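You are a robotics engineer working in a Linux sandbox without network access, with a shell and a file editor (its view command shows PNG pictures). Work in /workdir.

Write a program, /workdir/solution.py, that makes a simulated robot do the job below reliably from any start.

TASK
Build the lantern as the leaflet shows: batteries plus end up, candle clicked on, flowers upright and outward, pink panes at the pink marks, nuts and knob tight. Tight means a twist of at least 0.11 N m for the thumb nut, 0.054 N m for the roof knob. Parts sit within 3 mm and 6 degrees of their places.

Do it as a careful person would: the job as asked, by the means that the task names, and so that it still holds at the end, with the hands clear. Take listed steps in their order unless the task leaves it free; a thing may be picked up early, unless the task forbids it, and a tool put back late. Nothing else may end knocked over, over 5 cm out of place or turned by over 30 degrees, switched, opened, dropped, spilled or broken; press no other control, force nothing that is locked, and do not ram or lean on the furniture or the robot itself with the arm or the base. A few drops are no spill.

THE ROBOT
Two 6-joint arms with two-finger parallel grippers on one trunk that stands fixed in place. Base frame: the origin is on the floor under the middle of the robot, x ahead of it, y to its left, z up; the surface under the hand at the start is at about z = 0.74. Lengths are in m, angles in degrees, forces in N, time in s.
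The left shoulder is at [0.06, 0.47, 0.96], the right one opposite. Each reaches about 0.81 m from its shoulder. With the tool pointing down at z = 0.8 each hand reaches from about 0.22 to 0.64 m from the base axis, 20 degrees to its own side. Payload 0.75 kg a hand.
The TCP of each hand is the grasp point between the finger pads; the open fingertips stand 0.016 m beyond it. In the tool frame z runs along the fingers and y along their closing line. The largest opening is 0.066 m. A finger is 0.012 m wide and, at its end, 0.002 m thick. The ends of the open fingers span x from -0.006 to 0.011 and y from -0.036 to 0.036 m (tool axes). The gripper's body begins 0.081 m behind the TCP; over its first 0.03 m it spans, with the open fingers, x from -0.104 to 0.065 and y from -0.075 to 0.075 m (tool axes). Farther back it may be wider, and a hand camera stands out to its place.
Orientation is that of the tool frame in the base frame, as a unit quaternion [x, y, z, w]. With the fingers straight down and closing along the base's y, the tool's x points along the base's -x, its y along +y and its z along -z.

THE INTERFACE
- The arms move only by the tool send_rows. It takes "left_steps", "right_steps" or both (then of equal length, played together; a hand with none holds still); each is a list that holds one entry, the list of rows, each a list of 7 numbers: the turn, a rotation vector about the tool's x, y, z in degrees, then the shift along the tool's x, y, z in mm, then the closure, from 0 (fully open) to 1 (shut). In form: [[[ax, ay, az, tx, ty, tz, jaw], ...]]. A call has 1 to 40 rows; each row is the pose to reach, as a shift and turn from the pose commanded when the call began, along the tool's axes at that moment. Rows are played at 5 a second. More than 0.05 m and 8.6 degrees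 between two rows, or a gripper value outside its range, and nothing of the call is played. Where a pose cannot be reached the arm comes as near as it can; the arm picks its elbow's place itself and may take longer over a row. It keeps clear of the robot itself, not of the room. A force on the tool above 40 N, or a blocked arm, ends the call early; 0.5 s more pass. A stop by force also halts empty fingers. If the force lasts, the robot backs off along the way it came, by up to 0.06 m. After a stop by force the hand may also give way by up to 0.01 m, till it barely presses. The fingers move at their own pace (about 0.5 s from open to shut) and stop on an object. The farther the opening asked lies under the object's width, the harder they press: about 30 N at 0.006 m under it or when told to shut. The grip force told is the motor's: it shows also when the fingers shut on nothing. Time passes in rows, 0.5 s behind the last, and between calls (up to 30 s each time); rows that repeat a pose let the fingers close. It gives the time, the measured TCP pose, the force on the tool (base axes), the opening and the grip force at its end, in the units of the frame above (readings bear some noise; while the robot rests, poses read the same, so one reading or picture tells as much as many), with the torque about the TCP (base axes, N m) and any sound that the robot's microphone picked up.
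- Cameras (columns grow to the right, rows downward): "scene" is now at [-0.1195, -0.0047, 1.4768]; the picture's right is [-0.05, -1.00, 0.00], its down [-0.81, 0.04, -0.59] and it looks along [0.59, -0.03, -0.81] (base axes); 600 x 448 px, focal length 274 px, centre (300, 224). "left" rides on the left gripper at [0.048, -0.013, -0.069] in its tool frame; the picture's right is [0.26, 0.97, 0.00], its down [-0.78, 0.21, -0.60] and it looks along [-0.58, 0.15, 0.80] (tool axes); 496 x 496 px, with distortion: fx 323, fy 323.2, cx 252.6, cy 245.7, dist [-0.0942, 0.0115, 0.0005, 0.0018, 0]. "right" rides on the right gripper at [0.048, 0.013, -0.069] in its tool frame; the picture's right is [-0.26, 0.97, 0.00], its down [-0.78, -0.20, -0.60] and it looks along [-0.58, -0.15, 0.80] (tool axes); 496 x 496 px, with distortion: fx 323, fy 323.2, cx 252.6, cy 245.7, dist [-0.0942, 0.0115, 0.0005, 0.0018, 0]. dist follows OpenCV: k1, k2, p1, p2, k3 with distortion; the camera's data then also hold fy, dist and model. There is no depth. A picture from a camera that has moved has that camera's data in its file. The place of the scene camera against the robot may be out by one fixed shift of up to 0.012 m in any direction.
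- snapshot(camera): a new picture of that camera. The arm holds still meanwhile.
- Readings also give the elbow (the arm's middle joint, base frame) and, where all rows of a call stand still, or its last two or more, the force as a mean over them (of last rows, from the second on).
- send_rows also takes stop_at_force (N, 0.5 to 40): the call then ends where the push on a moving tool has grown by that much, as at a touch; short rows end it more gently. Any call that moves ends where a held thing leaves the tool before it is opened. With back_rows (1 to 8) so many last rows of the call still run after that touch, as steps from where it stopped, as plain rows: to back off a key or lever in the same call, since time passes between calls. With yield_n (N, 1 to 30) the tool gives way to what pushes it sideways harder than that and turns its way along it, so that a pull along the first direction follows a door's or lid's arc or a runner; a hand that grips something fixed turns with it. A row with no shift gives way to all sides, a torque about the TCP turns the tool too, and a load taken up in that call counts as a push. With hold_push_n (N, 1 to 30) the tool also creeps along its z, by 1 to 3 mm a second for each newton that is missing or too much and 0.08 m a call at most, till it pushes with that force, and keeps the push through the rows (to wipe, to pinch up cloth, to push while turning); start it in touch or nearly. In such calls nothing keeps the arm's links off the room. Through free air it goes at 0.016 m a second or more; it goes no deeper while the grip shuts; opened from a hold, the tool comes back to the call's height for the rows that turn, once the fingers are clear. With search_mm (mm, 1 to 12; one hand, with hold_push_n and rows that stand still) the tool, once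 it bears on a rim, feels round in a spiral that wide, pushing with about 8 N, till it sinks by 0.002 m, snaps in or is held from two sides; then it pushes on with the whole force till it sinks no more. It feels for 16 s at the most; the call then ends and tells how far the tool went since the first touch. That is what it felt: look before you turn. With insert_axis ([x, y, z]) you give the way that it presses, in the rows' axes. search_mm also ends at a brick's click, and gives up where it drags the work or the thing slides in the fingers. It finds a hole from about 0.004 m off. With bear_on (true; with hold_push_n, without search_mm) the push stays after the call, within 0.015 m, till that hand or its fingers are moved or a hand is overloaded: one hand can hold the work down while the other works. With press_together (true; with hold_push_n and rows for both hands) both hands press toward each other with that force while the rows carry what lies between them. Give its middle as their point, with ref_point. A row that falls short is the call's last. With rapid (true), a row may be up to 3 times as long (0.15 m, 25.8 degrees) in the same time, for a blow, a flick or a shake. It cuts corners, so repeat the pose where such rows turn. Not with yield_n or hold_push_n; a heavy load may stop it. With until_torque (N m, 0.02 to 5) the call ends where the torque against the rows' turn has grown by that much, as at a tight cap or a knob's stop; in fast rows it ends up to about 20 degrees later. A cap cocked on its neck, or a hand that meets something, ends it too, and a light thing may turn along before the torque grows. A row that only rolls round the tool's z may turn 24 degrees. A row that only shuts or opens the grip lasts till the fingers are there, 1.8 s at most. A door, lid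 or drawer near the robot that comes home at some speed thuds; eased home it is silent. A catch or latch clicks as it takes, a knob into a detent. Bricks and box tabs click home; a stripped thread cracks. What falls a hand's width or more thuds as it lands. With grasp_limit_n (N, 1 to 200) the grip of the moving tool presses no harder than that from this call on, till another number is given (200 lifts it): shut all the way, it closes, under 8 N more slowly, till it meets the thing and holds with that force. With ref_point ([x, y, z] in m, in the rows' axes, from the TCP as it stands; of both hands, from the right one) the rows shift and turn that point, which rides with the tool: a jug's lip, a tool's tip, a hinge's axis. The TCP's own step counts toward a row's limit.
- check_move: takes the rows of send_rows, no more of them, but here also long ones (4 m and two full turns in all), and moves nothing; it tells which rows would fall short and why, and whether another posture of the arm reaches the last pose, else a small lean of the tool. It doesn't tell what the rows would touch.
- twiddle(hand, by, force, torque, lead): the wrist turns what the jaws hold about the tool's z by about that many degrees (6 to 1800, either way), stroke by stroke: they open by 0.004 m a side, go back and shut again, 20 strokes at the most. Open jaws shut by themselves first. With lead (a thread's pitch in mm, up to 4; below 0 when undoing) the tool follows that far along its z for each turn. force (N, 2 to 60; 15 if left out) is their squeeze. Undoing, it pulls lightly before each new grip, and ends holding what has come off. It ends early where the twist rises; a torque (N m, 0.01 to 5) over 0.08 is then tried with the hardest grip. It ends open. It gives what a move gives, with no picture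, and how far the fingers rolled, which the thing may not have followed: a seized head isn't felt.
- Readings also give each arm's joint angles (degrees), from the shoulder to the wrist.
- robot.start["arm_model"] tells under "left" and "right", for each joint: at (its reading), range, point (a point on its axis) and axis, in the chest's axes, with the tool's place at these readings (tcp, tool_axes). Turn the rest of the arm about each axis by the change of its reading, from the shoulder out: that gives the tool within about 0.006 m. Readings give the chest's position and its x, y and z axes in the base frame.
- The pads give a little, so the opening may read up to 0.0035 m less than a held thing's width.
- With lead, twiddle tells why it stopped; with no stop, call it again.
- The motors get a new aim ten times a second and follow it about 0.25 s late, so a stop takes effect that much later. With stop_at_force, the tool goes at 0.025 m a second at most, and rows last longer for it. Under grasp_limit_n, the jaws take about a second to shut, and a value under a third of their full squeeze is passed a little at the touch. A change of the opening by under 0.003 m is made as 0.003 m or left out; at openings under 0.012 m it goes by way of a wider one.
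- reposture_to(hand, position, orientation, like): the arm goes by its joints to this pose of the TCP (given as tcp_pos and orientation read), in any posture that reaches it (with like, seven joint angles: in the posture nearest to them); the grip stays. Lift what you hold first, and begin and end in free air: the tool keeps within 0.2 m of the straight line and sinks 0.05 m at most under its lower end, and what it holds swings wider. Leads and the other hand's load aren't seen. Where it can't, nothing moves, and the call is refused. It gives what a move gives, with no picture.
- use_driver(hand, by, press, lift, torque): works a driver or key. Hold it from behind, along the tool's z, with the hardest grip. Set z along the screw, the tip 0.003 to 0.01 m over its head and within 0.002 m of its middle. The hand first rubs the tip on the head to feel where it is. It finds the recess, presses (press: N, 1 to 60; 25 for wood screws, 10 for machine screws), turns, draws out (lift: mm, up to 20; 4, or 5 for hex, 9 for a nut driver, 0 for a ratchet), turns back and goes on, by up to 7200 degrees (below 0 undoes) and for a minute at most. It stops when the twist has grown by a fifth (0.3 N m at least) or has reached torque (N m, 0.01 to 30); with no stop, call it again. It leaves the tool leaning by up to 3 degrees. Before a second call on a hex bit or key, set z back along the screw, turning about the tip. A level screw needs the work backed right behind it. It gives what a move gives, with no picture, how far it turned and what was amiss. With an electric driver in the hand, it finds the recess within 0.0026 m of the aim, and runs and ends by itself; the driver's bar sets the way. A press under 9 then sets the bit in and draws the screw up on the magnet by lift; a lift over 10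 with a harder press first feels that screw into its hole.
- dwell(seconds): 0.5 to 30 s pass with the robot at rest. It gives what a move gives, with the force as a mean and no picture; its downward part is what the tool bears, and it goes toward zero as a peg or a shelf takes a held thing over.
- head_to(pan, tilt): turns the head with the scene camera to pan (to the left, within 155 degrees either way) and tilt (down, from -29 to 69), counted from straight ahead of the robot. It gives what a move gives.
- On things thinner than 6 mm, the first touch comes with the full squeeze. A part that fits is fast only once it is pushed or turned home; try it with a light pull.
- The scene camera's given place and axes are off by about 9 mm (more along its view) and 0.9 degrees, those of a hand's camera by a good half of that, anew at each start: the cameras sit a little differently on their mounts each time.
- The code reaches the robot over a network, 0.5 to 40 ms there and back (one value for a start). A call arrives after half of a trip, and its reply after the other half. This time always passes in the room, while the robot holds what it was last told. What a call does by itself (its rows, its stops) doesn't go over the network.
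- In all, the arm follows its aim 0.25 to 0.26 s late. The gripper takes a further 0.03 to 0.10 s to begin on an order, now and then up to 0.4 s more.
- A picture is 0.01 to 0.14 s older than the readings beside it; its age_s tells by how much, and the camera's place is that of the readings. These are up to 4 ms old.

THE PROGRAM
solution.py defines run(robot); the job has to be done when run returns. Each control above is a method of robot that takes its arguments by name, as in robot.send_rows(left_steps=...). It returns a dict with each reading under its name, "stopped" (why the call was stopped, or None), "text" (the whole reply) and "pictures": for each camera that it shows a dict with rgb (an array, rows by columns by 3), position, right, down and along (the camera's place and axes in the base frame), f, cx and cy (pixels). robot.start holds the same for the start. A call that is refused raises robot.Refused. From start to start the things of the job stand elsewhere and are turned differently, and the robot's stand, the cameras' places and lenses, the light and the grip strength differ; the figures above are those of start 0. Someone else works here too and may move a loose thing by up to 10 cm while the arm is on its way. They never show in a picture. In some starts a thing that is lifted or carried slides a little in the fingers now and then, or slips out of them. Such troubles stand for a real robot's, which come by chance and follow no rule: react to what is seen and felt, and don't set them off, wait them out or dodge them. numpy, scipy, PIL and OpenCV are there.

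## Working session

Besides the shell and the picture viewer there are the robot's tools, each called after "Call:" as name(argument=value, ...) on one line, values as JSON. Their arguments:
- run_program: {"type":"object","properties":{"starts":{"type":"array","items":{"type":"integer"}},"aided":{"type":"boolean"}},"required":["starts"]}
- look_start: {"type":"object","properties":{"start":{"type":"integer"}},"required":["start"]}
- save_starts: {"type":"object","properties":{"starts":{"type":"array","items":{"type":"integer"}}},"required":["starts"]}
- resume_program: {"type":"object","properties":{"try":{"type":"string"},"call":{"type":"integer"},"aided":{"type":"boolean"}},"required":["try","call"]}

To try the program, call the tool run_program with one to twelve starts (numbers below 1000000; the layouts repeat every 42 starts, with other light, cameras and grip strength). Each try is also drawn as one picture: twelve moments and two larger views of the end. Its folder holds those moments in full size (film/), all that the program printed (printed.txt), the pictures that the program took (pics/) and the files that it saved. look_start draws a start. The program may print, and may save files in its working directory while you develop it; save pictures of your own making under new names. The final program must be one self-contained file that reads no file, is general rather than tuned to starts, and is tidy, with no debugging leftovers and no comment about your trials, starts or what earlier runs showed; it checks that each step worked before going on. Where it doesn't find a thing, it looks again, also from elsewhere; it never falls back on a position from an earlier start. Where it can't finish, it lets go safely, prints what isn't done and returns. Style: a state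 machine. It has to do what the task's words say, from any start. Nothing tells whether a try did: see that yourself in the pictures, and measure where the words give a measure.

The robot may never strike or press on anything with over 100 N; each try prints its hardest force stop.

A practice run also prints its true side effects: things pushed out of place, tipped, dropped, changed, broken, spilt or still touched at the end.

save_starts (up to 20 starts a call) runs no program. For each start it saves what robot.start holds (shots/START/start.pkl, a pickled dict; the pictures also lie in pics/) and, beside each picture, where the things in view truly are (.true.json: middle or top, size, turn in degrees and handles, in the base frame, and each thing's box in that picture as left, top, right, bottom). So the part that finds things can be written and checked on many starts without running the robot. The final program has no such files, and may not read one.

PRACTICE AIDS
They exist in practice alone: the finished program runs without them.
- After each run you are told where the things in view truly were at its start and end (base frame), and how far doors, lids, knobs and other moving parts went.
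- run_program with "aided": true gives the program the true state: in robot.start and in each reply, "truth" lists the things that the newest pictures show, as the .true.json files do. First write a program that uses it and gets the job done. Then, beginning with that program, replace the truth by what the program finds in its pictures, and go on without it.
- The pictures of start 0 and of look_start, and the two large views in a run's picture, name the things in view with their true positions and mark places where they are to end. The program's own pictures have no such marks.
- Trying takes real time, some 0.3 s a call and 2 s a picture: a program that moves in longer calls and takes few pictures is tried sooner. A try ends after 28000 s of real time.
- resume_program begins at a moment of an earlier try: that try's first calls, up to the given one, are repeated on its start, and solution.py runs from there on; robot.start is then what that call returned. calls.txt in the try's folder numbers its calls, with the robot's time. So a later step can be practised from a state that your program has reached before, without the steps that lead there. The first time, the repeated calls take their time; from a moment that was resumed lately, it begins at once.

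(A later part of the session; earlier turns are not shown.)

```bash
cd /workdir; cat src/s58*
```

```text
from s57_eyes import *


# ---------------------------------------------------------------- finding loose parts

CELL = 4.0
LOOK_ALIKES = (ROOF,), (FRAME,), (CANDLE,), (POST,), (HOLDER,), (PANES[0],), (PANES[1],), (NUT, KNOB), (BATTERY,)


def clear_of(points, things):
    """Which of the points lie in none of the things."""
    free = np.ones(len(points), bool)
    for shape, T in things:
        local = apply(inverse(T), points)
        for planes, _, middle, radius in shape.solids:
            k = np.flatnonzero(length(local - middle) < radius)
            free[k] &= (local[k] @ planes[:, :3].T + planes[:, 3]).max(1) > 0
    return free


def find_kit(picture):
    """The kit's pose in the robot's frame, and whether the scene picture bears it out; the picture gets its pose in the kit's frame."""
    group = [(racks_shape(), np.eye(4)), (BASE.shape, np.eye(4))] + [(part.shape, part.pose) for part in racked_parts()]
    fit = Fit([(picture, picture.told, [])], group)
    match = max((fit.solve(pose((x, y, MAT_HEIGHT)), spread((25, 25, 6), (0.7, 0.7, 1.5))) for x in (440, 520) for y in (-90, -10, 70)),
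                key=lambda match: match.share)
    picture.camera = inverse(match.pose) @ picture.told
    return pose(np.r_[match.pose[:2, 3], MAT_HEIGHT], rot_z(rot_log(match.pose[:3, :3])[2])), match.share > 0.4


def find_leaflet(picture):
    """The leaflet as things to keep clear of: where the picture shows it, or else wherever it could stand."""
    shape = leaflet_shape()
    fit = Fit([(picture, picture.camera, [])], [(shape, np.eye(4))])
    match = max((fit.solve(pose((195, y, 0), rot_z(yaw * DEG)), spread((25, 35, 0.5), (0.1, 0.5, 5)), 6)
                 for y in (-50, 10, 70) for yaw in (-10, 10)), key=lambda match: match.share)
    note("leaflet", match.share, show(offset(match.pose, np.eye(4))))
    return [(shape, match.pose)] if match.share > 0.5 else [(shape, pose((165, y, 0))) for y in (-80, 80)]


class Sighting:
    """A guess at what lies somewhere and how, with the share of its edges and of its colours that the pictures bear out."""

    def __init__(self, kind, prior, cov, cost):
        self.kind, self.prior, self.cov, self.cost = kind, prior, cov, cost
        self.pose, self.edges, self.colour, self.views, self.merit = prior, 0.0, 0.0, 0, -1.0

    def take(self, match, colour):
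        self.pose, self.edges, self.colour, self.views = match.pose, match.share, colour, int((match.shares > 0.35).sum())
        self.merit = match.merit + 0.4 * colour - self.cost

    @property
    def likely(self):
        return self.edges > 0.42 and self.colour > (0.25 if self.edges > 0.72 else 0.4) and self.edges + 0.4 * self.colour > 0.7


class Finder:
    """Finds loose parts: colours say where to look, and edges say what lies there and how."""

    def __init__(self, cell, eyes):
        self.cell, self.eyes = cell, eyes
        x, y = np.meshgrid(np.arange(-252, 210, CELL), np.arange(-500, 490, CELL), indexing="ij")
        self.grid, self.grid_size = np.c_[x.ravel(), y.ravel(), 0 * x.ravel()], x.shape

    def floor(self, points):
        """The height of what is under the points: table, mat, racks, the base's deck or the frame on the lantern."""
        cell, z = self.cell, np.full(len(points), TABLE)
        tops = [(cell.ground[0].solids + cell.racks[0].solids, np.eye(4)), (BASE.shape.solids[:1], cell.base.pose)]
        for solids, T in tops + [(part.shape.solids, part.pose) for part in cell.parts if part.built and part.kind is FRAME]:
            local = apply(inverse(T), points)[:, :2]
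            for _, skin, _, _ in solids:
                over = ((local > skin.min(0)[:2]) & (local < skin.max(0)[:2])).all(1)
                z[over] = np.maximum(z[over], skin[:, 2].max() + T[2, 3])
        return z

    def blur(self, values, sigma):
        return cv2.GaussianBlur(np.float32(values).reshape(self.grid_size), (0, 0), sigma / CELL).ravel()

    def spots(self, kind, pictures):
        """Places where the pictures show a part's colours and nothing known accounts for them, the best first."""
        size = min(np.ptp(kind.shape.skin, axis=0).min() / 2, 14.0)
        points = self.grid + (self.floor(self.grid) + max(size, 5.0))[:, None] * UP
        colours = [(colour, (1, 0.6)[n]) for n, colour in enumerate(kind.colours) if colour != "amber"]
        votes = np.array([np.max([likeness(rgb, p.mat, colour) * weight for colour, weight in colours], 0)
                          * p.inside(apply(inverse(p.camera), points)) for p in pictures for rgb in [p.colours(points)]])
        k = np.flatnonzero((votes.max(0) > 0.35) & clear_of(points + (18, 0, 0), self.cell.leaflet))
        things = self.cell.things()
        seen = np.array([p.shows(points[k], things, -2.5) for p in pictures])
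        score = np.zeros(len(points))
        score[k] = (votes[:, k] * seen).sum(0) / (seen.sum(0) + 0.6)
        score = self.blur(score ** 2, 0.55 * size + 1)
        found = []
        while score.max() > 0.04 and len(found) < 24:
            found.append((score.max(), points[score.argmax()]))
            score[length(points - found[-1][1]) < 0.7 * kind.radius + 8] = 0
        return found

    def guesses(self, kind, point):
        """The ways a part may rest near a point: flat, leaning on the mat's edge, or in its stand."""
        reach = 4.5 + 0.2 * kind.radius
        edges = [(np.pi, point[0] - MAT[0]), (0, MAT[1] - point[0]), (-np.pi / 2, point[1] - MAT[2]), (np.pi / 2, MAT[3] - point[1])]
        leaning = [(heading, lean * DEG) for heading, inside in edges if -kind.radius - 5 < inside < 8
                   for lean in ((7, 20, 33) if kind.radius > 20 else (20, 35, 50, 65))]
        for n, rest in enumerate(kind.rests):
            period = 360 // kind.turns if abs(rest[2, 2]) > 0.99 else 360
            yaws = np.arange(0, period, 30) * DEG if period > 30 else [0.0]
            for yaw, (heading, lean) in itertools.product(yaws, [(0, 0)] + leaning * (n == 0)):
                R = rot_z(heading) @ rot_y(lean) @ rot_z(yaw - heading) @ rest
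                skin = (kind.shape.skin - kind.middle) @ R.T + point * (1, 1, 0)
                highest = (self.floor(skin) - skin[:, 2]).max()
                J, tilt = lever(-R @ kind.middle), 6 if lean else 0.8
                cov = J @ spread((reach, reach, 2.5 if lean else 0.6), (tilt, tilt, 10 if len(yaws) > 1 else 0.1)) @ J.T
                for z in {round(highest, 1), round(highest if lean else self.floor(point[None])[0] - skin[:, 2].min(), 1)}:
                    yield Sighting(kind, pose(np.r_[point[:2], z] - R @ kind.middle, R), cov, 0.03 * (lean > 0) + 0.02 * (n > 0))
        for part in racked_parts():
            if part.kind is kind and length((part.middle - point)[:2]) < 50:
                yield Sighting(kind, part.pose, spread((1.5, 4, 0.5), (0.5, 2, 1)), -0.02)

    def painted(self, kind, T, views):
        """The share of a part's visible surface that has its colour; small areas of another colour count more."""
        right, whole = np.zeros((2, len(kind.colours)))
        for picture, camera, others in views:
            eye = apply(inverse(T), camera[:3, 3])
            for colour, middles, areas in kind.shape.patches:
                sight, n = unit(eye - middles), kind.colours.index(colour)
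                weight = np.sum(areas * sight, 1) * (np.sum(unit(areas) * sight, 1) > 0.25) * ~kind.shape.hides(eye, middles + 0.5 * sight)
                points = apply(T, middles[weight > 0])
                weight = weight[weight > 0] * picture.shows(points, others)
                right[n] += weight @ likeness(picture.colours(points), picture.mat, colour)
                whole[n] += weight.sum()
        return (right / np.maximum(whole, 1)) @ whole ** 0.3 / max((whole ** 0.3).sum(), 1)

    def views(self, point, radius, pictures, without):
        """The pieces of the three pictures that show a place best, with the things that may stand in the way."""
        around = point + cuboid(*[(-1, 0, 1)] * 3) * (radius + 12)
        core = point + cuboid((-1, 0, 1), (-1, 0, 1), (0, 1)) * 0.4 * radius
        things = [thing for thing in self.cell.things(without) if thing is not self.cell.ground]
        merits = [p.shows(core, things).mean() ** 2 / length(p.camera[:3, 3] - point) for p in pictures]
        views = []
        for k in np.argsort(merits)[::-1][:3]:
            if merits[k] > 3e-4:
                piece, eye = pictures[k].cut(around), pictures[k].camera[:3, 3]
                near = [(shape, T) for shape, T in things + piece.hands
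                        if shape.hides(apply(inverse(T), eye), apply(inverse(T), around), -0.5 * radius - 5).any()]
                piece.hands = []
                views.append((piece, piece.camera, near))
        return views

    def identify(self, kinds, point, pictures, without=(), hints=()):
        """The best sighting of one of the kinds near a point, or None if no picture shows the place."""
        views, sightings = self.views(point, max(kind.radius for kind in kinds), pictures, without), []
        known = [(p.shape, p.pose) for p in self.cell.parts if p.kind in kinds and p.pose is not None and p not in without]
        for kind in kinds if views else ():
            fit = Fit(views, [(kind.shape, np.eye(4))], (0.7, 0.01))
            guesses = [hint for hint in hints if hint.kind is kind] + list(self.guesses(kind, point))
            for guess in guesses:
                match = fit.rough(guess.prior, guess.cov, 1, 600)
                guess.take(match, self.painted(kind, match.pose, views) if match.share > 0.25 else 0.0)
            for guess in sorted(guesses, key=lambda guess: -guess.merit)[:4]:
                match = fit.finish(guess.pose, guess.prior, guess.cov)
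                guess.take(match, self.painted(kind, match.pose, views))
                sightings += [guess] * int(clear_of(apply(guess.pose, kind.middle[None]), known)[0])
        note("  seen", point.round(), [(s.kind.name[-4:], int(100 * s.edges), int(100 * s.colour), s.views, int(angle_between(s.pose[:3, 2], UP) / DEG)) for s in sorted(sightings, key=lambda s: -s.merit)[:4]])
        best = max(sightings, key=lambda sighting: sighting.merit, default=None)
        match = best and best.edges > 0.35 and turned_round(best.kind, best.pose, views)
        if match:
            best.take(match, self.painted(best.kind, match.pose, views))
        return best

    def detect(self, pictures, fresh, tried):
        """Gives a pose to each lost part that two pictures show; returns places that need a closer look.

        Spots that are on the list of those tried come last, and only if a fresh picture shows them.
        """
        cell, unsure = self.cell, []
        for group in LOOK_ALIKES:
            lost = [part for part in cell.lost() if part.kind in group]
            spots = [(sum(kinds is group and length(point - old) < 10 for kinds, old in tried), score, point)
                     for score, point in (self.spots(group[0], pictures) if lost else ())]
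            budget = len(lost) + 7
            for tries, score, point in sorted(spots, key=lambda spot: spot[0]):
                things = cell.things()
                if lost and budget and any(p.shows(point[None] + 2 * UP, things, 0.0)[0] for p in (fresh if tries else pictures)):
                    budget -= 1
                    tried.append((group, point))
                    best = self.identify(group, point, pictures)
                    part = best and best.likely and next((part for part in lost if part.kind is best.kind), None)
                    if part and best.views > 1:
                        part.pose = best.pose
                        lost.remove(part)
                    elif part or (best and best.colour > 0.65 and score > 0.12):
                        unsure.append((score + bool(part), point, group))
        return [point for _, point, group in sorted(unsure, key=lambda entry: -entry[0]) if any(part.kind in group for part in cell.lost())]

    def watch(self, target, points, elevation, avoid, **options):
        """A picture by the arm on the target's side or else by the other one, or None."""
        cell = self.cell
        for arm in cell.arms[::1 if target[1] + cell.kit[1, 3] > 0 else -1]:
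            if not arm.held:
                cell.park(arm.partner)
            picture = self.eyes.watch(arm, target, points, elevation, avoid, **options)
            if picture:
                return picture.cut()
        return None

    def close_looks(self, target, points, elevations, seen_through=()):
        """Pictures of some points from nearby, each from another side."""
        pictures = []
        for elevation in elevations:
            picture = self.watch(target, points, elevation, [target - p.camera[:3, 3] for p in pictures], seen_through=seen_through)
            pictures += [picture] * bool(picture)
        return pictures

    def search(self, wanted, near=None, pictures=()):
        """Looks over the table, first round the point near, until the wanted parts are all found or nothing is left unseen."""
        cell, pictures, tried, examined, done = self.cell, list(pictures), [], [], 0
        points = self.grid + (self.floor(self.grid) + 6)[:, None] * UP
        need = (clear_of(points, cell.things()) & (np.abs(points[:, 1]) < 450) & (points[:, 0] < 180)).astype(float)
        if near is not None:
            need *= 1 + 30 * np.exp(-(length((points - near)[:, :2]) / 120) ** 2)
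        counted = 0
        for n in range(26):
            for picture in pictures[counted:]:
                need[picture.shows(points, cell.things())] *= 0.25
            counted, target = len(pictures), points[self.blur(need, 55).argmax()]
            weight = need * (length(points - target) < 150)
            marks = points[cell.random.choice(len(points), 50, p=weight / weight.sum())]
            picture = self.watch(target, marks, (78, 58)[n % 2], [], distances=(270, 320))
            pictures += [picture] * bool(picture)
            need[length(points - target) < 50] *= 0.5
            if n % 2 and (near is not None or n > 4) and len(pictures) > done:
                unsure, done = self.detect(pictures, pictures[done:], tried), len(pictures)
                for point in [point for point in unsure if all(length(point - old) > 15 for old in examined)][:2]:
                    examined.append(point)
                    pictures += self.close_looks(point, point + ring(0, 0, 2, 14, 8), (60, 45))
                if len(pictures) > done:
                    self.detect(pictures, pictures[done:], tried)
                    done = len(pictures)
                if all(part.pose is not None for part in wanted):
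                    break
        note("  searched", n + 1, len(pictures), [part.kind.name for part in cell.lost()])

    def inspect(self, part):
        """Looks at a loose part from two sides and finds its pose anew; if it is not there, it counts as lost."""
        kind, point = part.kind, part.middle
        group = next(group for group in LOOK_ALIKES if kind in group)
        marks = apply(part.pose, kind.shape.skin[::len(kind.shape.skin) // 24 + 1])
        pictures = self.close_looks(point, marks[marks[:, 2] > point[2] - 0.5 * kind.radius], (55, 40), [part])
        J = lever(part.pose[:3, 3] - point)
        best = self.identify(group, point, pictures, [part], [Sighting(kind, part.pose, J @ spread(2, 4) @ J.T, 0.04)])
        part.pose = None
        if best and best.likely and self.cell.loose(best.kind):
            (part if best.kind is kind else self.cell.loose(best.kind)[0]).pose = best.pose
        return pictures

    def check_seat(self, part, goal, over):
        """The pose of a part that should be at most over above its seat, or None if it is not to be seen there."""
        cell, kind = self.cell, part.kind
        part.pose = shifted(goal.pose, over * UP)
        pictures = [self.eyes.look(arm) for arm in cell.arms if not cell.parked(arm)]
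        marks = apply(part.pose, kind.shape.skin[::len(kind.shape.skin) // 40 + 1])
        marks = marks[marks[:, 2] >= np.percentile(marks[:, 2], 65)]
        for closer in (False, True):
            if closer:
                pictures = self.close_looks(marks.mean(0), np.vstack([marks, self.eyes.base_marks()]), (40, 25), [part])
            heights = np.arange(-2, over + (20 if closer else 6), 2.5) if pictures else ()
            matches = [self.eyes.measure(part, pictures, shifted(goal.pose, h * UP), spread(1, 2), 2) for h in heights]
            match = max(matches, key=lambda match: match.merit, default=None)
            note("  seat", match and (match.shares, show(offset(match.pose, goal.pose))))
            if match and (match.share > 0.35 if closer else (match.shares > 0.45).sum() > 1
                          and length(offset(match.pose, goal.pose)[:3] - over * UP) < 2.2):
                return match.pose
        return self.perched(part, shifted(goal.pose, (over + 1) * UP), pictures) if kind in ENDS else None

    def perched(self, part, T, pictures):
        """The pose of a nut or knob that hangs askew, either way round, on the tip of its thread near T; or None."""
        kind, middle = part.kind, apply(T, part.kind.middle)
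        poses = [shifted(about(middle, rot_z(heading) @ rot_y(lean)) @ T @ way, rot_z(heading) @ (4.5 * lean, 0, 0))
                 for heading in np.arange(0, 360, 30) * DEG for lean in (16 * DEG, 33 * DEG) for way in (np.eye(4), END_OVER_END[kind])]
        hints = [Sighting(kind, P, J @ spread(1.5, 7) @ J.T, 0) for P in poses for J in [lever(P[:3, 3] - middle)]]
        best = self.identify((kind,), middle, pictures, [part], hints)
        return best.pose if best and best.likely else None
```

```bash
cd /workdir; grep -H "slipped" runs/04[3-9]*/printed.txt | cut -c1-150; cat src/s55*
```

```text
runs/043_start45/printed.txt:Trouble: the corner post slipped out of the fingers
runs/043_start51/printed.txt:Trouble: the corner post slipped out of the fingers
runs/043_start73/printed.txt:Trouble: the roof knob slipped out of the fingers
runs/043_start82/printed.txt:Trouble: the corner post slipped out of the fingers
runs/044_start86/printed.txt:Trouble: the corner post slipped out of the fingers
runs/045_start132/printed.txt:Trouble: the corner post slipped out of the fingers
runs/045_start137/printed.txt:Trouble: the thumb nut slipped out of the fingers
runs/045_start143/printed.txt:Trouble: the roof slipped out of the fingers
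runs/045_start146/printed.txt:Trouble: the corner post slipped out of the fingers
runs/045_start161/printed.txt:Trouble: the roof slipped out of the fingers
runs/046_start187/printed.txt:Trouble: the thumb nut slipped out of the fingers
runs/046_start195/printed.txt:Trouble: the thumb nut slipped out of the fingers
runs/049_start234/printed.txt:Trouble: the battery slipped out of the fingers
runs/049_start245/printed.txt:Trouble: the pink pane slipped out of the fingers
runs/049_start248/printed.txt:Trouble: the roof slipped out of the fingers
from s50_arm import *


# ---------------------------------------------------------------- the work cell: room to move, and looking

class Cell:
    """Both arms and all that is known to be around them; home is where the lantern is kept while it is built."""

    def __init__(self, robot):
        self.robot, self.kit = robot, np.eye(4)
        self.arms = [Arm(robot, hand) for hand in HANDS]
        self.arms[0].partner, self.arms[1].partner = self.arms[::-1]
        self.racks, self.ground = (racks_shape(), np.eye(4)), (ground_shape(), np.eye(4))
        self.fixed, self.leaflet, self.unknown = [self.racks, self.ground], [], []
        self.base, self.home = Part(BASE, np.eye(4)), np.zeros(3)
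        self.parts = [self.base] + racked_parts()
        self.parts += [Part(kind, None) for kind in (HOLDER, BATTERY, BATTERY, CANDLE, NUT, NUT, NUT, NUT, ROOF, KNOB)]
        self.random = np.random.default_rng(0)

    def lay_out(self, kit, leaflet):
        """Takes the kit's pose in the robot's frame, which also places the robot's own stand."""
        self.kit, self.leaflet = kit, leaflet
        for arm in self.arms:
            arm.cal = Calibration(arm.hand, kit)
        surroundings = Shape()
        surroundings.solid(apply(inverse(kit), cuboid((-200, 175), (-700, 700), (700, 845))), 40)
        surroundings.solid(cuboid((-900, 500), (WALL - 300, WALL), (-200, 900)), 1e4)
        self.fixed += [(surroundings, np.eye(4))] + leaflet

    def expect_anything(self, anything):
        """While parts are being looked for, the hands keep over all that could stand on the table."""
        shape = Shape()
        shape.solid(cuboid((-300, 220), (-540, 500), (TABLE, 90)), 1e3)
        self.unknown = [(shape, np.eye(4))] * anything

    def loose(self, *kinds):
        return [part for part in self.parts if part.kind in kinds and not part.built]

    def lost(self):
        return [part for part in self.parts if part.pose is None]

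    def snapshot(self, camera):
        return Picture(self.robot.snapshot(camera=camera)["pictures"][camera])

    def holder(self, part):
        return next((arm for arm in self.arms if part and arm.held is part), None)

    def things(self, without=()):
        """All that stands still."""
        held = [arm.held for arm in self.arms]
        return self.fixed + [(p.shape, p.pose) for p in self.parts if p.pose is not None and p not in held and p not in without]

    def burden(self, arm, without=()):
        """A forearm, its gripper and what that holds, as things."""
        load = [(arm.held.shape, arm.tool @ arm.grip)] if arm.held and arm.held not in without else []
        return [(FOREARM_SHAPE, arm.cal.forearm(arm.q)), (arm.shape, arm.tool)] + load

    def room(self, arm, q, enough=25.0, reserved=()):
        """The clearance of the arm, with what it holds, in each of the postures."""
        other = arm.partner
        things, T = self.things() + self.burden(other) + self.unknown + list(reserved), arm.cal.tool(q)
        gap = np.minimum(clearance(arm.shape, T, things, enough), clearance(FOREARM_SHAPE, arm.cal.forearm(q), things, enough))
        if arm.held:
            gap = np.minimum(gap, clearance(arm.held.shape, T @ arm.grip, things, enough))
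        return np.minimum.reduce([gap, self.elbow_room(arm, q, other.q), arm.cal.forearm(q)[..., 1, 3] - WALL - 100])

    def apart(self, arm, q):
        """The clearance between the arm in each of the postures and the other arm."""
        things = self.burden(arm.partner)
        return np.minimum.reduce([clearance(arm.shape, arm.cal.tool(q), things, 60.0), self.elbow_room(arm, q, arm.partner.q) + 15,
                                  clearance(FOREARM_SHAPE, arm.cal.forearm(q), things, 60.0)])

    def elbow_room(self, arm, q, other_q):
        """The clearance between the two arms' links."""
        blend = np.array([[np.interp(t, range(4), row) for row in np.eye(4)] for t in np.r_[0.5, 0.75, np.linspace(1, 3, 9)]])
        mine, theirs = (blend @ a.cal.skeleton(np.atleast_2d(joints)) for a, joints in ((arm, q), (arm.partner, other_q)))
        return length(mine[:, :, None] - theirs[:, None]).min((1, 2)) - 85

    def escapes(self, arm, q, margin):
        """Ways out from a posture, as (corners, room at the end): none, and straight ones that get no tighter."""
        T, here = arm.cal.tool(q), self.room(arm, q[None], margin)[0]
        ways, back = [([], here)], -T[:3, 2]
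        for direction in (UP, back, unit(UP + back), unit(back * (1, 1, 0.1))):
            line = arm.cal.joints(shifted(T, np.arange(10, 171, 10)[:, None] * direction))
            line = line[np.cumprod(joint_room(line) > -4 * DEG) > 0]
            room = self.room(arm, line, margin) if len(line) else np.zeros(0)
            room = room[np.cumprod(room > max(here - 1.5, min(here, 0.5))) > 0]
            free = [k for k in range(3, len(room)) if room[k] >= margin] or list(range(len(room)))[-1:]
            ways += [(list(line[k % 3:k + 1:3]), room[k]) for k in free[:7:6]]
        return ways

    def route(self, arm, goal, margin=20.0):
        """The corners of a joint path to the goal that keeps clear of everything, or None; a part is carried level if it can be."""
        start = arm.aim
        outs, ins = self.escapes(arm, start, margin), self.escapes(arm, goal, margin)
        if ins[0][1] < 0.5:
            return None

        def clear(out, vias, way_in):
            path = subdivide([([start] + out[0])[-1], *vias, ([goal] + way_in[0])[-1]], 10.0)
            T = arm.cal.tool(path)
            need = np.minimum(np.minimum(out[1] - 1 + 0.2 * travel(T, T[0]), way_in[1] - 1 + 0.2 * travel(T, T[-1])), margin)
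            return all((self.room(arm, path[k::3], margin) >= need[k::3]).all() for k in range(min(3, len(path))))

        def corners(out, vias, way_in):
            return out[0] + vias + way_in[0][::-1] + [goal]

        def effort(option):
            steps = np.diff([start, *corners(*option)], axis=0) * (2, 2, 1.5, 0.6, 0.6, 0.4)
            return np.abs(steps).max(1).sum() - 0.03 * (option[0][1] + option[2][1])

        options = []
        for out, way_in in itertools.product(outs, ins):
            ends = np.array([([start] + out[0])[-1], ([goal] + way_in[0])[-1]])
            options += [(out, [q - (0, lift * DEG, 0, 0, 0, 0) for q in ends if lift], way_in) for lift in (0, 12, 30)]
            for rise in (0, 25) if arm.held else ():
                T = arm.cal.tool(ends)
                T[:, 2, 3] = T[:, 2, 3].max() + rise
                level = arm.cal.joints(T)
                options += [(out, list(level), way_in)] * bool(joint_room(level).min() > 0 and np.abs(level - ends).max() < 70 * DEG)
        options.sort(key=effort)
        for _ in range(80):
            via = (start + goal) / 2 + self.random.normal((0, -20, 0, 0, 0, 0), (15, 15, 20, 30, 25, 40)) * DEG
            out, way_in = (ways[self.random.integers(len(ways))] for ways in (outs, ins))
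            options.append((out, [np.clip(via, JOINT_LOW, JOINT_HIGH)], way_in))
        free = itertools.islice((corners(*option) for option in options if clear(*option)), 4)
        return next((way for way in free if arm.reaches(subdivide([start, *way], 25.0))), None)

    def try_going(self, arm, goal, margin=20.0):
        """Moves an arm to a posture round all that is in the way, if there is such a way; it goes slowly where room is scarce."""
        if arm.astray and self.room(arm, arm.q[None])[0] > 15:
            arm.repose(arm.q)
        corners = self.route(arm, goal, margin)
        if not corners:
            return False
        path = subdivide([arm.aim, *corners], 4.0)
        room = minimum_filter1d(np.repeat(self.room(arm, path[::3]), 3)[:len(path)], 9)
        stopped = arm.sweep(path, np.clip(2 * room - 2, 6, 28.0 if arm.held else 40.0))
        if stopped:
            raise Trouble(f"the {arm.hand} arm was stopped: {stopped}")
        return True

    def go(self, arm, goal):
        """Moves an arm to a posture; the other one makes way if it must and can."""
        other = arm.partner
        if not other.held and not self.parked(other):
            if self.apart(arm, goal)[0] > 40 and self.try_going(arm, goal):
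                return
            self.park(other)
        if not self.try_going(arm, goal) and not self.try_going(arm, goal, 9.0):
            raise Trouble(f"no free way for the {arm.hand} arm")

    def open_hand(self, arm, gap):
        """Sets the opening of an empty hand, which first withdraws if the fingers have no room for that."""
        things = self.things() + self.burden(arm.partner)
        shapes = [gripper_shape(arm.hand, between) for between in np.linspace(arm.gap, gap, 4)[1:]]
        if abs(gap - arm.gap) > 3 and min(clearance(shape, arm.tool, things)[0] for shape in shapes) < 8:
            self.park(arm)
        arm.open_to(gap)

    def rest_posture(self, arm):
        return np.array([-8 if arm.hand == "left" else 8, -28, 105, 0, 75, 0]) * DEG

    def parked(self, arm):
        return np.abs(arm.aim - self.rest_posture(arm)).max() < 3 * DEG

    def park(self, arm):
        """Brings an arm to rest; one that finds no way out is first raised a little."""
        for margin, rise in ((20.0, 0), (6.0, 0), (6.0, 40)):
            if rise:
                arm.glide(shifted(arm.tool, rise * UP), 4.0, partly=True)
            if self.parked(arm) or self.try_going(arm, self.rest_posture(arm), margin):
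                return
        raise Trouble(f"the {arm.hand} arm cannot withdraw")
```

```bash
cd /workdir; cat src/s25*; sed -n 1,60p src/s00*
```

```text
from s20_shape import *


# ---------------------------------------------------------------- the grippers and the kit

FINGERTIP = 15.7
WIDEST = 66.0
MAT_HEIGHT = 751.0
TABLE, WALL = -11.0, -650.0
DECK = 21.6
POCKET = DECK - 6
ROD_TOP = 152.8
RODS = [(50.0, 50.0), (50.0, -50.0), (-50.0, 50.0), (-50.0, -50.0)]
STANDS = [(5.0, -180.0), (5.0, -310.0), (75.0, -180.0), (75.0, -310.0)]
MAT = (-205.0, 115.0, -390.0, 390.0)
BORE = 9.5
THREAD_PITCH = 1.0
PAD = np.array([3.3, 0, 9.5])
GRIPPERS = {}


def gripper_shape(hand, gap):
    """The gripper's solids in the tool's frame."""
    key = hand, round(gap * 5) / 5
    if key not in GRIPPERS:
        if len(GRIPPERS) > 80:
            GRIPPERS.clear()
        shape = GRIPPERS[key] = Shape()
        for side in (-1, 1):
            def finger(points):
                return (np.array(points, float) + (0, key[1] / 2, 0)) * (1, side, 1)
            shape.solid(finger([(x, y, FINGERTIP) for x in (-1.7, 8.3) for y in (0, 1.8)]
                               + [(x, y, -51) for x in (-26, 21.5) for y in (6.6, 31)]))
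            shape.solid(finger(np.vstack([cuboid((-28, 23), (6.6, 31), (-51, -56)), cuboid((-17, 17), (2, 28), (-82,))])), 7)
        side = -1 if hand == "left" else 1
        shape.solid(np.vstack([cuboid((-16, 16), (-75, 75), (-81, -102)), cuboid((-37,), (-25, 25), (-89, -102)),
                               cuboid((28,), (-32, 32), (-95, -102))]), 7)
        shape.solid(cuboid((-39, 16), (-26, 26), (-133, -102)), 10)
        shape.solid(np.vstack([ring(0, 0, z, 38, 8) for z in (-133, -215)]), 12)
        shape.solid([(x, y, z) for x, z in ((-104, -93), (-120, -118), (-85, -137), (-39, -130), (-39, -113)) for y in (-26, 26)], 8)
        shape.solid([(x, side * y, z) for x, z in ((16, -88), (46, -69), (65, -80), (65, -90), (50, -102), (16, -102))
                     for y in (0, 27)], 8)
    return GRIPPERS[key]


def finger_edges(gap):
    """The edges of the fingers that their own camera sees."""
    shape = Shape()
    a, b, c, apex = (-1.62, -0.08, 15.6), (8.2, 0.04, 15.8), (8.2, 1.71, 15.8), (1.9, 1.86, -1.84)
    for side in (-1, 1):
        for ends in ((a, b), (a, (-20.14, 5.06, -36.1)), (b, (18.09, 5.55, -36.1)), (c, (18.51, 24.72, -36.1)),
                     (apex, (8.63, 5.32, -36.1)), (apex, (-10.28, 5.17, -36.1))):
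            shape.line(*(np.array(ends) + (0, gap / 2, 0)) * (1, side, 1))
    return shape


def forearm_shape():
    shape = Shape()
    shape.solid(cuboid((0, FOREARM), (-34, 34), (-28, 28)), 15)
    return shape


def base_shape():
    """The lantern's base with its pockets, pink marks and rods."""
    shape = Shape(3.0)
    shape.box(0, 0, 0, DECK, 150, 150)
    shape.loop(square(0, 0, DECK, 25, 43))
    for side in (-1, 1):
        shape.loop(square(side * 67, 0, DECK + 0.2, 10, 50))
    for x, y in RODS:
        shape.loop(square(x, y, DECK, 23.4, 23.4))
        shape.barrel(x, y, DECK, ROD_TOP - 1.5, 2.95, rims=(False, False))
        shape.circle(x, y, ROD_TOP, 1.9)
    return shape


def racks_shape():
    """What is fixed to the mat, and the mat's outline."""
    shape = Shape(2.5)
    shape.box(-150, 0, 0, 13.5, 30, 84)
    for side in (-1, 1):
        shape.circle(-150, side * 25, 13.5, 7.7)
        shape.box(-90, 300 + side * 51.5, 0, 14, 94, 17, edges=False)
    for x, y in STANDS:
        shape.box(x, y, 0, 15.5, 21, 69.5, edges=False)
    shape.step = 6.0
    shape.loop(square((MAT[0] + MAT[1]) / 2, (MAT[2] + MAT[3]) / 2, 0, MAT[1] - MAT[0], MAT[3] - MAT[2]))
    return shape


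def stand_shape():
    """Two bars with a slot for a pane between them."""
    shape = Shape(2.0)
    for side in (-1, 1):
        shape.box(side * 6.5, 0, 0, 16, 8.7, 70.3)
    return shape


def ground_shape():
    shape = Shape()
    shape.solid(cuboid(MAT[:2], MAT[2:], (TABLE, 0)), 1e3)
    shape.solid(cuboid((-500, 500), (WALL, 900), (TABLE - 200, TABLE)), 1e4)
    return shape


def leaflet_shape():
    """A board that leans back from its foot, and the room behind it."""
    shape = Shape(8.0)
    face = [(0, -212, TABLE), (0, 212, TABLE), (145, 212, 255), (145, -212, 255)]
    shape.solid(face + [(200, y, TABLE) for y in (-212, 212)], 20)
    shape.loop(np.array(face, float))
    return shape


def holder_shape():
    shape = Shape(1.5, "dark")
    shape.box(0, 0, 0, 6, 21.5, 40.5)
    shape.barrel(0, 0, 6, 9, 27, outline=False)
    shape.box(0, 0, 9, 45.8, 21.8, 40.8)
    for y in (-BORE, BORE):
        shape.circle(0, y, 45.8, 7.8)
    return shape


def battery_shape():
    shape = Shape(1.2, "navy")
    shape.barrel(0, 0, 0, 35, 7)
    shape.colour = "silver"
    shape.barrel(0, 0, 35, 49, 7, rims=(False, True))
    return shape


def candle_shape():
    shape = Shape(2.0, "cream")
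    shape.barrel(0, 0, 0, 63.3, 27)
    shape.barrel(0, 0, 63.3, 66, 27, 23.7, rims=(False, True), outline=False)
    shape.colour = "amber"
    shape.barrel(0, 0, 71, 85, 4.4, 0.8, rims=(False, False))
    return shape


def post_shape():
    shape = Shape(2.0, "dark")
    shape.box(0, 0, 0, 120, 22, 22, edges=False)
    outline = np.vstack([apply(pose(R=rot_z(k * np.pi / 2)), [(11, -11, 0), (11, -2.4, 0), (6, -2.4, 0), (6, 2.4, 0), (11, 2.4, 0)])
                         for k in range(4)])
    for z in (0, 120):
        shape.loop(outline + (0, 0, z))
        shape.circle(0, 0, z, 3.6)
    shape.step = 4.0
    for corner in outline[::5]:
        shape.line(corner, corner + (0, 0, 120))
    return shape


def pane_shape(colour):
    """The flowers, and the band of grass under them, are on the face toward -x."""
    shape = Shape(3.0, colour)
    shape.box(0, 0, 0, 113, 3, 87)
    shape.line((-1.5, -43.5, 12), (-1.5, 43.5, 12))
    return shape


def frame_shape():
    shape = Shape(3.0, "brown")
    side, corner = [(36, -15), (36, 15), (66, 15), (66, -15)], [(36, 15), (15, 36), (15, 66), (66, 66), (66, 15)]
    for k, outline in itertools.product(range(4), (side, corner)):
        shape.solid(apply(pose(R=rot_z(k * np.pi / 2)), [(x, y, z) for x, y in outline for z in (0, 6)]), 8)
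    for z in (0, 6):
        shape.loop(square(0, 0, z, 132, 132))
        shape.circle(0, 0, z, 36)
        for x, y in RODS:
            shape.circle(x, y, z, 3.6)
    return shape


def nut_shape(body=True):
    """Without its body's edges, what is left tells one end from the other."""
    shape = Shape(1.2 if body else 0.6, "brass")
    shape.barrel(0, 0, 0, 3, 6.4, rims=(True, not body))
    shape.barrel(0, 0, 3, 12, 11.3, rims=(body, body), outline=body)
    for z in (0, 12):
        shape.circle(0, 0, z, 3.15)
    return shape


def roof_shape():
    shape = Shape(2.0, "dark")
    shape.barrel(0, 0, 0, 5.6, 35, rims=(True, False), outline=False)
    shape.barrel(0, 0, 5.6, 7.8, 46, outline=False)
    shape.barrel(0, 0, 7.8, 27.8, 46, 13.7, rims=(False, False))
    shape.barrel(0, 0, 27.8, 46, 13.7)
    shape.barrel(0, 0, 46, 54, 2.9, rims=(False, False))
    return shape


def knob_shape(body=True):
    """Like a nut with a dome on it; the dark bore marks its underside."""
    shape = Shape(1.2 if body else 0.6, "brass")
    shape.barrel(0, 0, 0, 3, 7)
    shape.barrel(0, 0, 3, 13, 12.8, 12.5, rims=(body, body), outline=body)
    for z0, z1, r0, r1 in ((13, 15.3, 11, 9.6), (15.3, 17.3, 9.6, 5.6), (17.3, 18, 5.6, 1.5)):
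        shape.barrel(0, 0, z0, z1, r0, r1, rims=(False, False))
    shape.circle(0, 0, 0, 3)
    shape.spot(0, "unlit", -600)
    shape.spot(18, "lit", 600)
    return shape


class Kind:
    """A kind of part: its shape, how often it repeats about its z axis, the ways it rests and the ways to hold it.

    Each way to rest is a tilt, in degrees, after a turn about the part's axis.
    """

    def __init__(self, name, shape, turns, middle, rests=((0, 0),)):
        self.name, self.shape, self.turns, self.middle = name, shape, turns, np.array([0, 0, middle])
        self.rests = [rot_y(tilt * DEG) @ rot_z(turn * DEG) for tilt, turn in rests]
        self.colours = list(dict.fromkeys(patch[0] for patch in shape.patches))
        self.radius = length(shape.skin - self.middle).max()
        self.tools, self.widths, self.costs = np.zeros((0, 4, 4)), np.zeros(0), np.zeros(0)
        low = shape.skin[shape.skin[:, 2] < 0.1]
        self.foot = low[[np.argmax(low @ (np.cos(a), np.sin(a), 0)) for a in (np.arange(4) + 0.4) * np.pi / 2]].astype(float)

    def hold(self, width, points, pitches, heading=0, cost=0.0, short=0.0, roll=0):
        """Adds the grips that have the pads at one of the points, or short of it, and leave the rest of the part alone."""
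        k, pitch, roll = combinations(range(len(points)), np.array(pitches) * DEG, np.array([roll, roll + 180]) * DEG)
        R = aimed(heading * DEG, pitch, roll)
        tools = pose(np.array(points)[k] - R @ (PAD + short * UP), R)
        tools = tools[clearance(gripper_shape("left", width + 6), tools, [(self.shape, np.eye(4))], 3.0) > 1.5]
        lever_arm = length(apply(tools, PAD)[:, 0, :2])
        self.tools = np.vstack([self.tools, tools])
        self.widths = np.r_[self.widths, np.full(len(tools), width)]
        self.costs = np.r_[self.costs, cost + 0.01 * lever_arm]
        return self

    def variants(self, T):
        """The poses that look the same as T; for a round part the first has its y axis level."""
        first = np.arctan2(T[2, 1], T[2, 0]) if self.turns > 4 and T[2, 2] < 0.999 else 0
        return T @ pose(R=rot_z(first + np.arange(self.turns) * 2 * np.pi / self.turns))


def on_axis(*heights):
    return [(0, 0, z) for z in heights]


ROUND = 24
ANY_WAY = (0, 0), (90, 0), (180, 0)
FOREARM_SHAPE = forearm_shape()
BASE = Kind("base", base_shape(), 2, 11)
STAND = Kind("stand", stand_shape(), 2, 8)
HOLDER = (Kind("battery holder", holder_shape(), 2, 23, ((0, 0), (113, 0), (100, 90), (180, 0)))
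          .hold(21.8, [(0, y, z) for y in (0, -12) for z in (30, 39)], range(-30, 91, 10), 90)
          .hold(40.8, on_axis(30, 39), range(0, 91, 10), 0).hold(54, on_axis(7.5), range(120, 181, 20), 90, 3))
BATTERY = (Kind("battery", battery_shape(), ROUND, 25, ANY_WAY).hold(14, on_axis(42), range(0, 141, 10), short=1)
           .hold(14, on_axis(25), range(30, 151, 10), cost=0.3, short=1.5).hold(14, on_axis(8), range(45, 181, 15), cost=0.5, short=1)
           .hold(49, on_axis(24.5), [90], cost=6, short=1, roll=90))
CANDLE = (Kind("candle", candle_shape(), ROUND, 35, ANY_WAY[:2]).hold(54, on_axis(52, 40), range(0, 131, 10))
          .hold(54, on_axis(15), range(90, 181, 15), cost=0.5))
POST = (Kind("corner post", post_shape(), 4, 60, ANY_WAY[:2]).hold(22, on_axis(108, 90), range(0, 101, 10))
        .hold(31, on_axis(108, 90), range(20, 101, 10), 45, 1.0).hold(22, on_axis(60, 25), range(45, 136, 15), cost=0.3))
PANES = [Kind(f"{colour} pane", pane_shape(colour), 1, 56, ())
         .hold(3, [(0, y, 95) for y in (-26, -13, 0, 13, 26)], range(-90, 91, 10), 90)
         .hold(3, [(0, y, 103) for y in (-30, 0, 30)], range(-90, 91, 10), 90, 2)
         .hold(3, [(0, y, z) for y in (-26, 26) for z in (75, 45)], range(-105, 106, 15), 90, 0.3) for colour in ("pink", "blue")]
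FRAME = Kind("top frame", frame_shape(), 4, 3).hold(30, [(-51, 0, 3)], range(-50, 51, 10), 90)
NUT = (Kind("thumb nut", nut_shape(), ROUND, 7, ANY_WAY).hold(22.6, on_axis(10), range(0, 61, 10))
       .hold(22.6, on_axis(7), range(75, 136, 15), cost=0.5).hold(22.6, on_axis(4), range(135, 181, 15), cost=0.5)
       .hold(12, on_axis(6), [90], cost=4, short=1, roll=90))
ROOF = (Kind("roof", roof_shape(), ROUND, 15, ((0, 0), (130, 0))).hold(27.4, on_axis(39), range(0, 71, 10))
        .hold(27.4, on_axis(40), (80, 90, 100), cost=3))
KNOB = (Kind("roof knob", knob_shape(), ROUND, 9, ANY_WAY).hold(25.4, on_axis(10), range(0, 61, 10))
        .hold(25.4, on_axis(7.5), range(75, 181, 15), cost=0.5).hold(18, on_axis(9), [90], cost=4, roll=90))
ENDS = {NUT: nut_shape(False), KNOB: knob_shape(False)}
END_OVER_END = {NUT: about(7.5 * UP, rot_x(np.pi)), KNOB: about(8 * UP, rot_x(np.pi))}


class Part:
    """One loose part: where it was last seen (None if lost), and whether it has been built in."""

    def __init__(self, kind, T):
        self.kind, self.shape, self.pose = kind, kind.shape, T
        self.built = kind is BASE

    @property
    def middle(self):
        return apply(self.pose, self.kind.middle)


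def racked_parts():
    """The parts that come in their own stands on the mat."""
    return ([Part(POST, pose((65, 150 + 60 * k, 0))) for k in range(4)] + [Part(FRAME, pose((-90, 300, 14)))]
            + [Part(kind, pose((x + 0.4, y, 0), rot_y(-2.4 * DEG))) for kind, (x, y) in zip(PANES * 2, STANDS)])
"""Builds the flower lantern with two arms.

Lengths are in mm and angles in radians. Poses are 4x4 matrices in the kit's frame: its origin is
on the mat under the middle of the lantern's base, x points away from the robot and z up.
"""
import copy
import itertools
from functools import cached_property

import cv2
import numpy as np
from scipy.linalg import block_diag
from scipy.ndimage import minimum_filter1d
from scipy.spatial import ConvexHull
from scipy.spatial.transform import Rotation

cv2.setNumThreads(1)
DEG = np.pi / 180
UP = np.array([0.0, 0.0, 1.0])
HANDS = ("left", "right")


# ---------------------------------------------------------------- rigid motions

def rot_about(axis, a):
    """Rotation matrices about a coordinate axis, for one angle or an array of them."""
    i, j = (axis + 1) % 3, (axis + 2) % 3
    R = np.zeros(np.shape(a) + (3, 3))
    R[..., axis, axis] = 1
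    R[..., i, i] = R[..., j, j] = np.cos(a)
    R[..., j, i] = np.sin(a)
    R[..., i, j] = -R[..., j, i]
    return R


def rot_x(a):
    return rot_about(0, a)


def rot_y(a):
    return rot_about(1, a)


def rot_z(a):
    return rot_about(2, a)


def rot_exp(w):
    return cv2.Rodrigues(np.asarray(w, float))[0]


def rot_log(R):
    v = 0.5 * np.array([R[2, 1] - R[1, 2], R[0, 2] - R[2, 0], R[1, 0] - R[0, 1]])
    s, c = np.linalg.norm(v), 0.5 * (np.trace(R) - 1)
    if c < -0.9:
        return Rotation.from_matrix(R).as_rotvec()
    return v if s < 1e-9 else v * np.arctan2(s, c) / s


def pose(p=(0, 0, 0), R=np.eye(3)):
```

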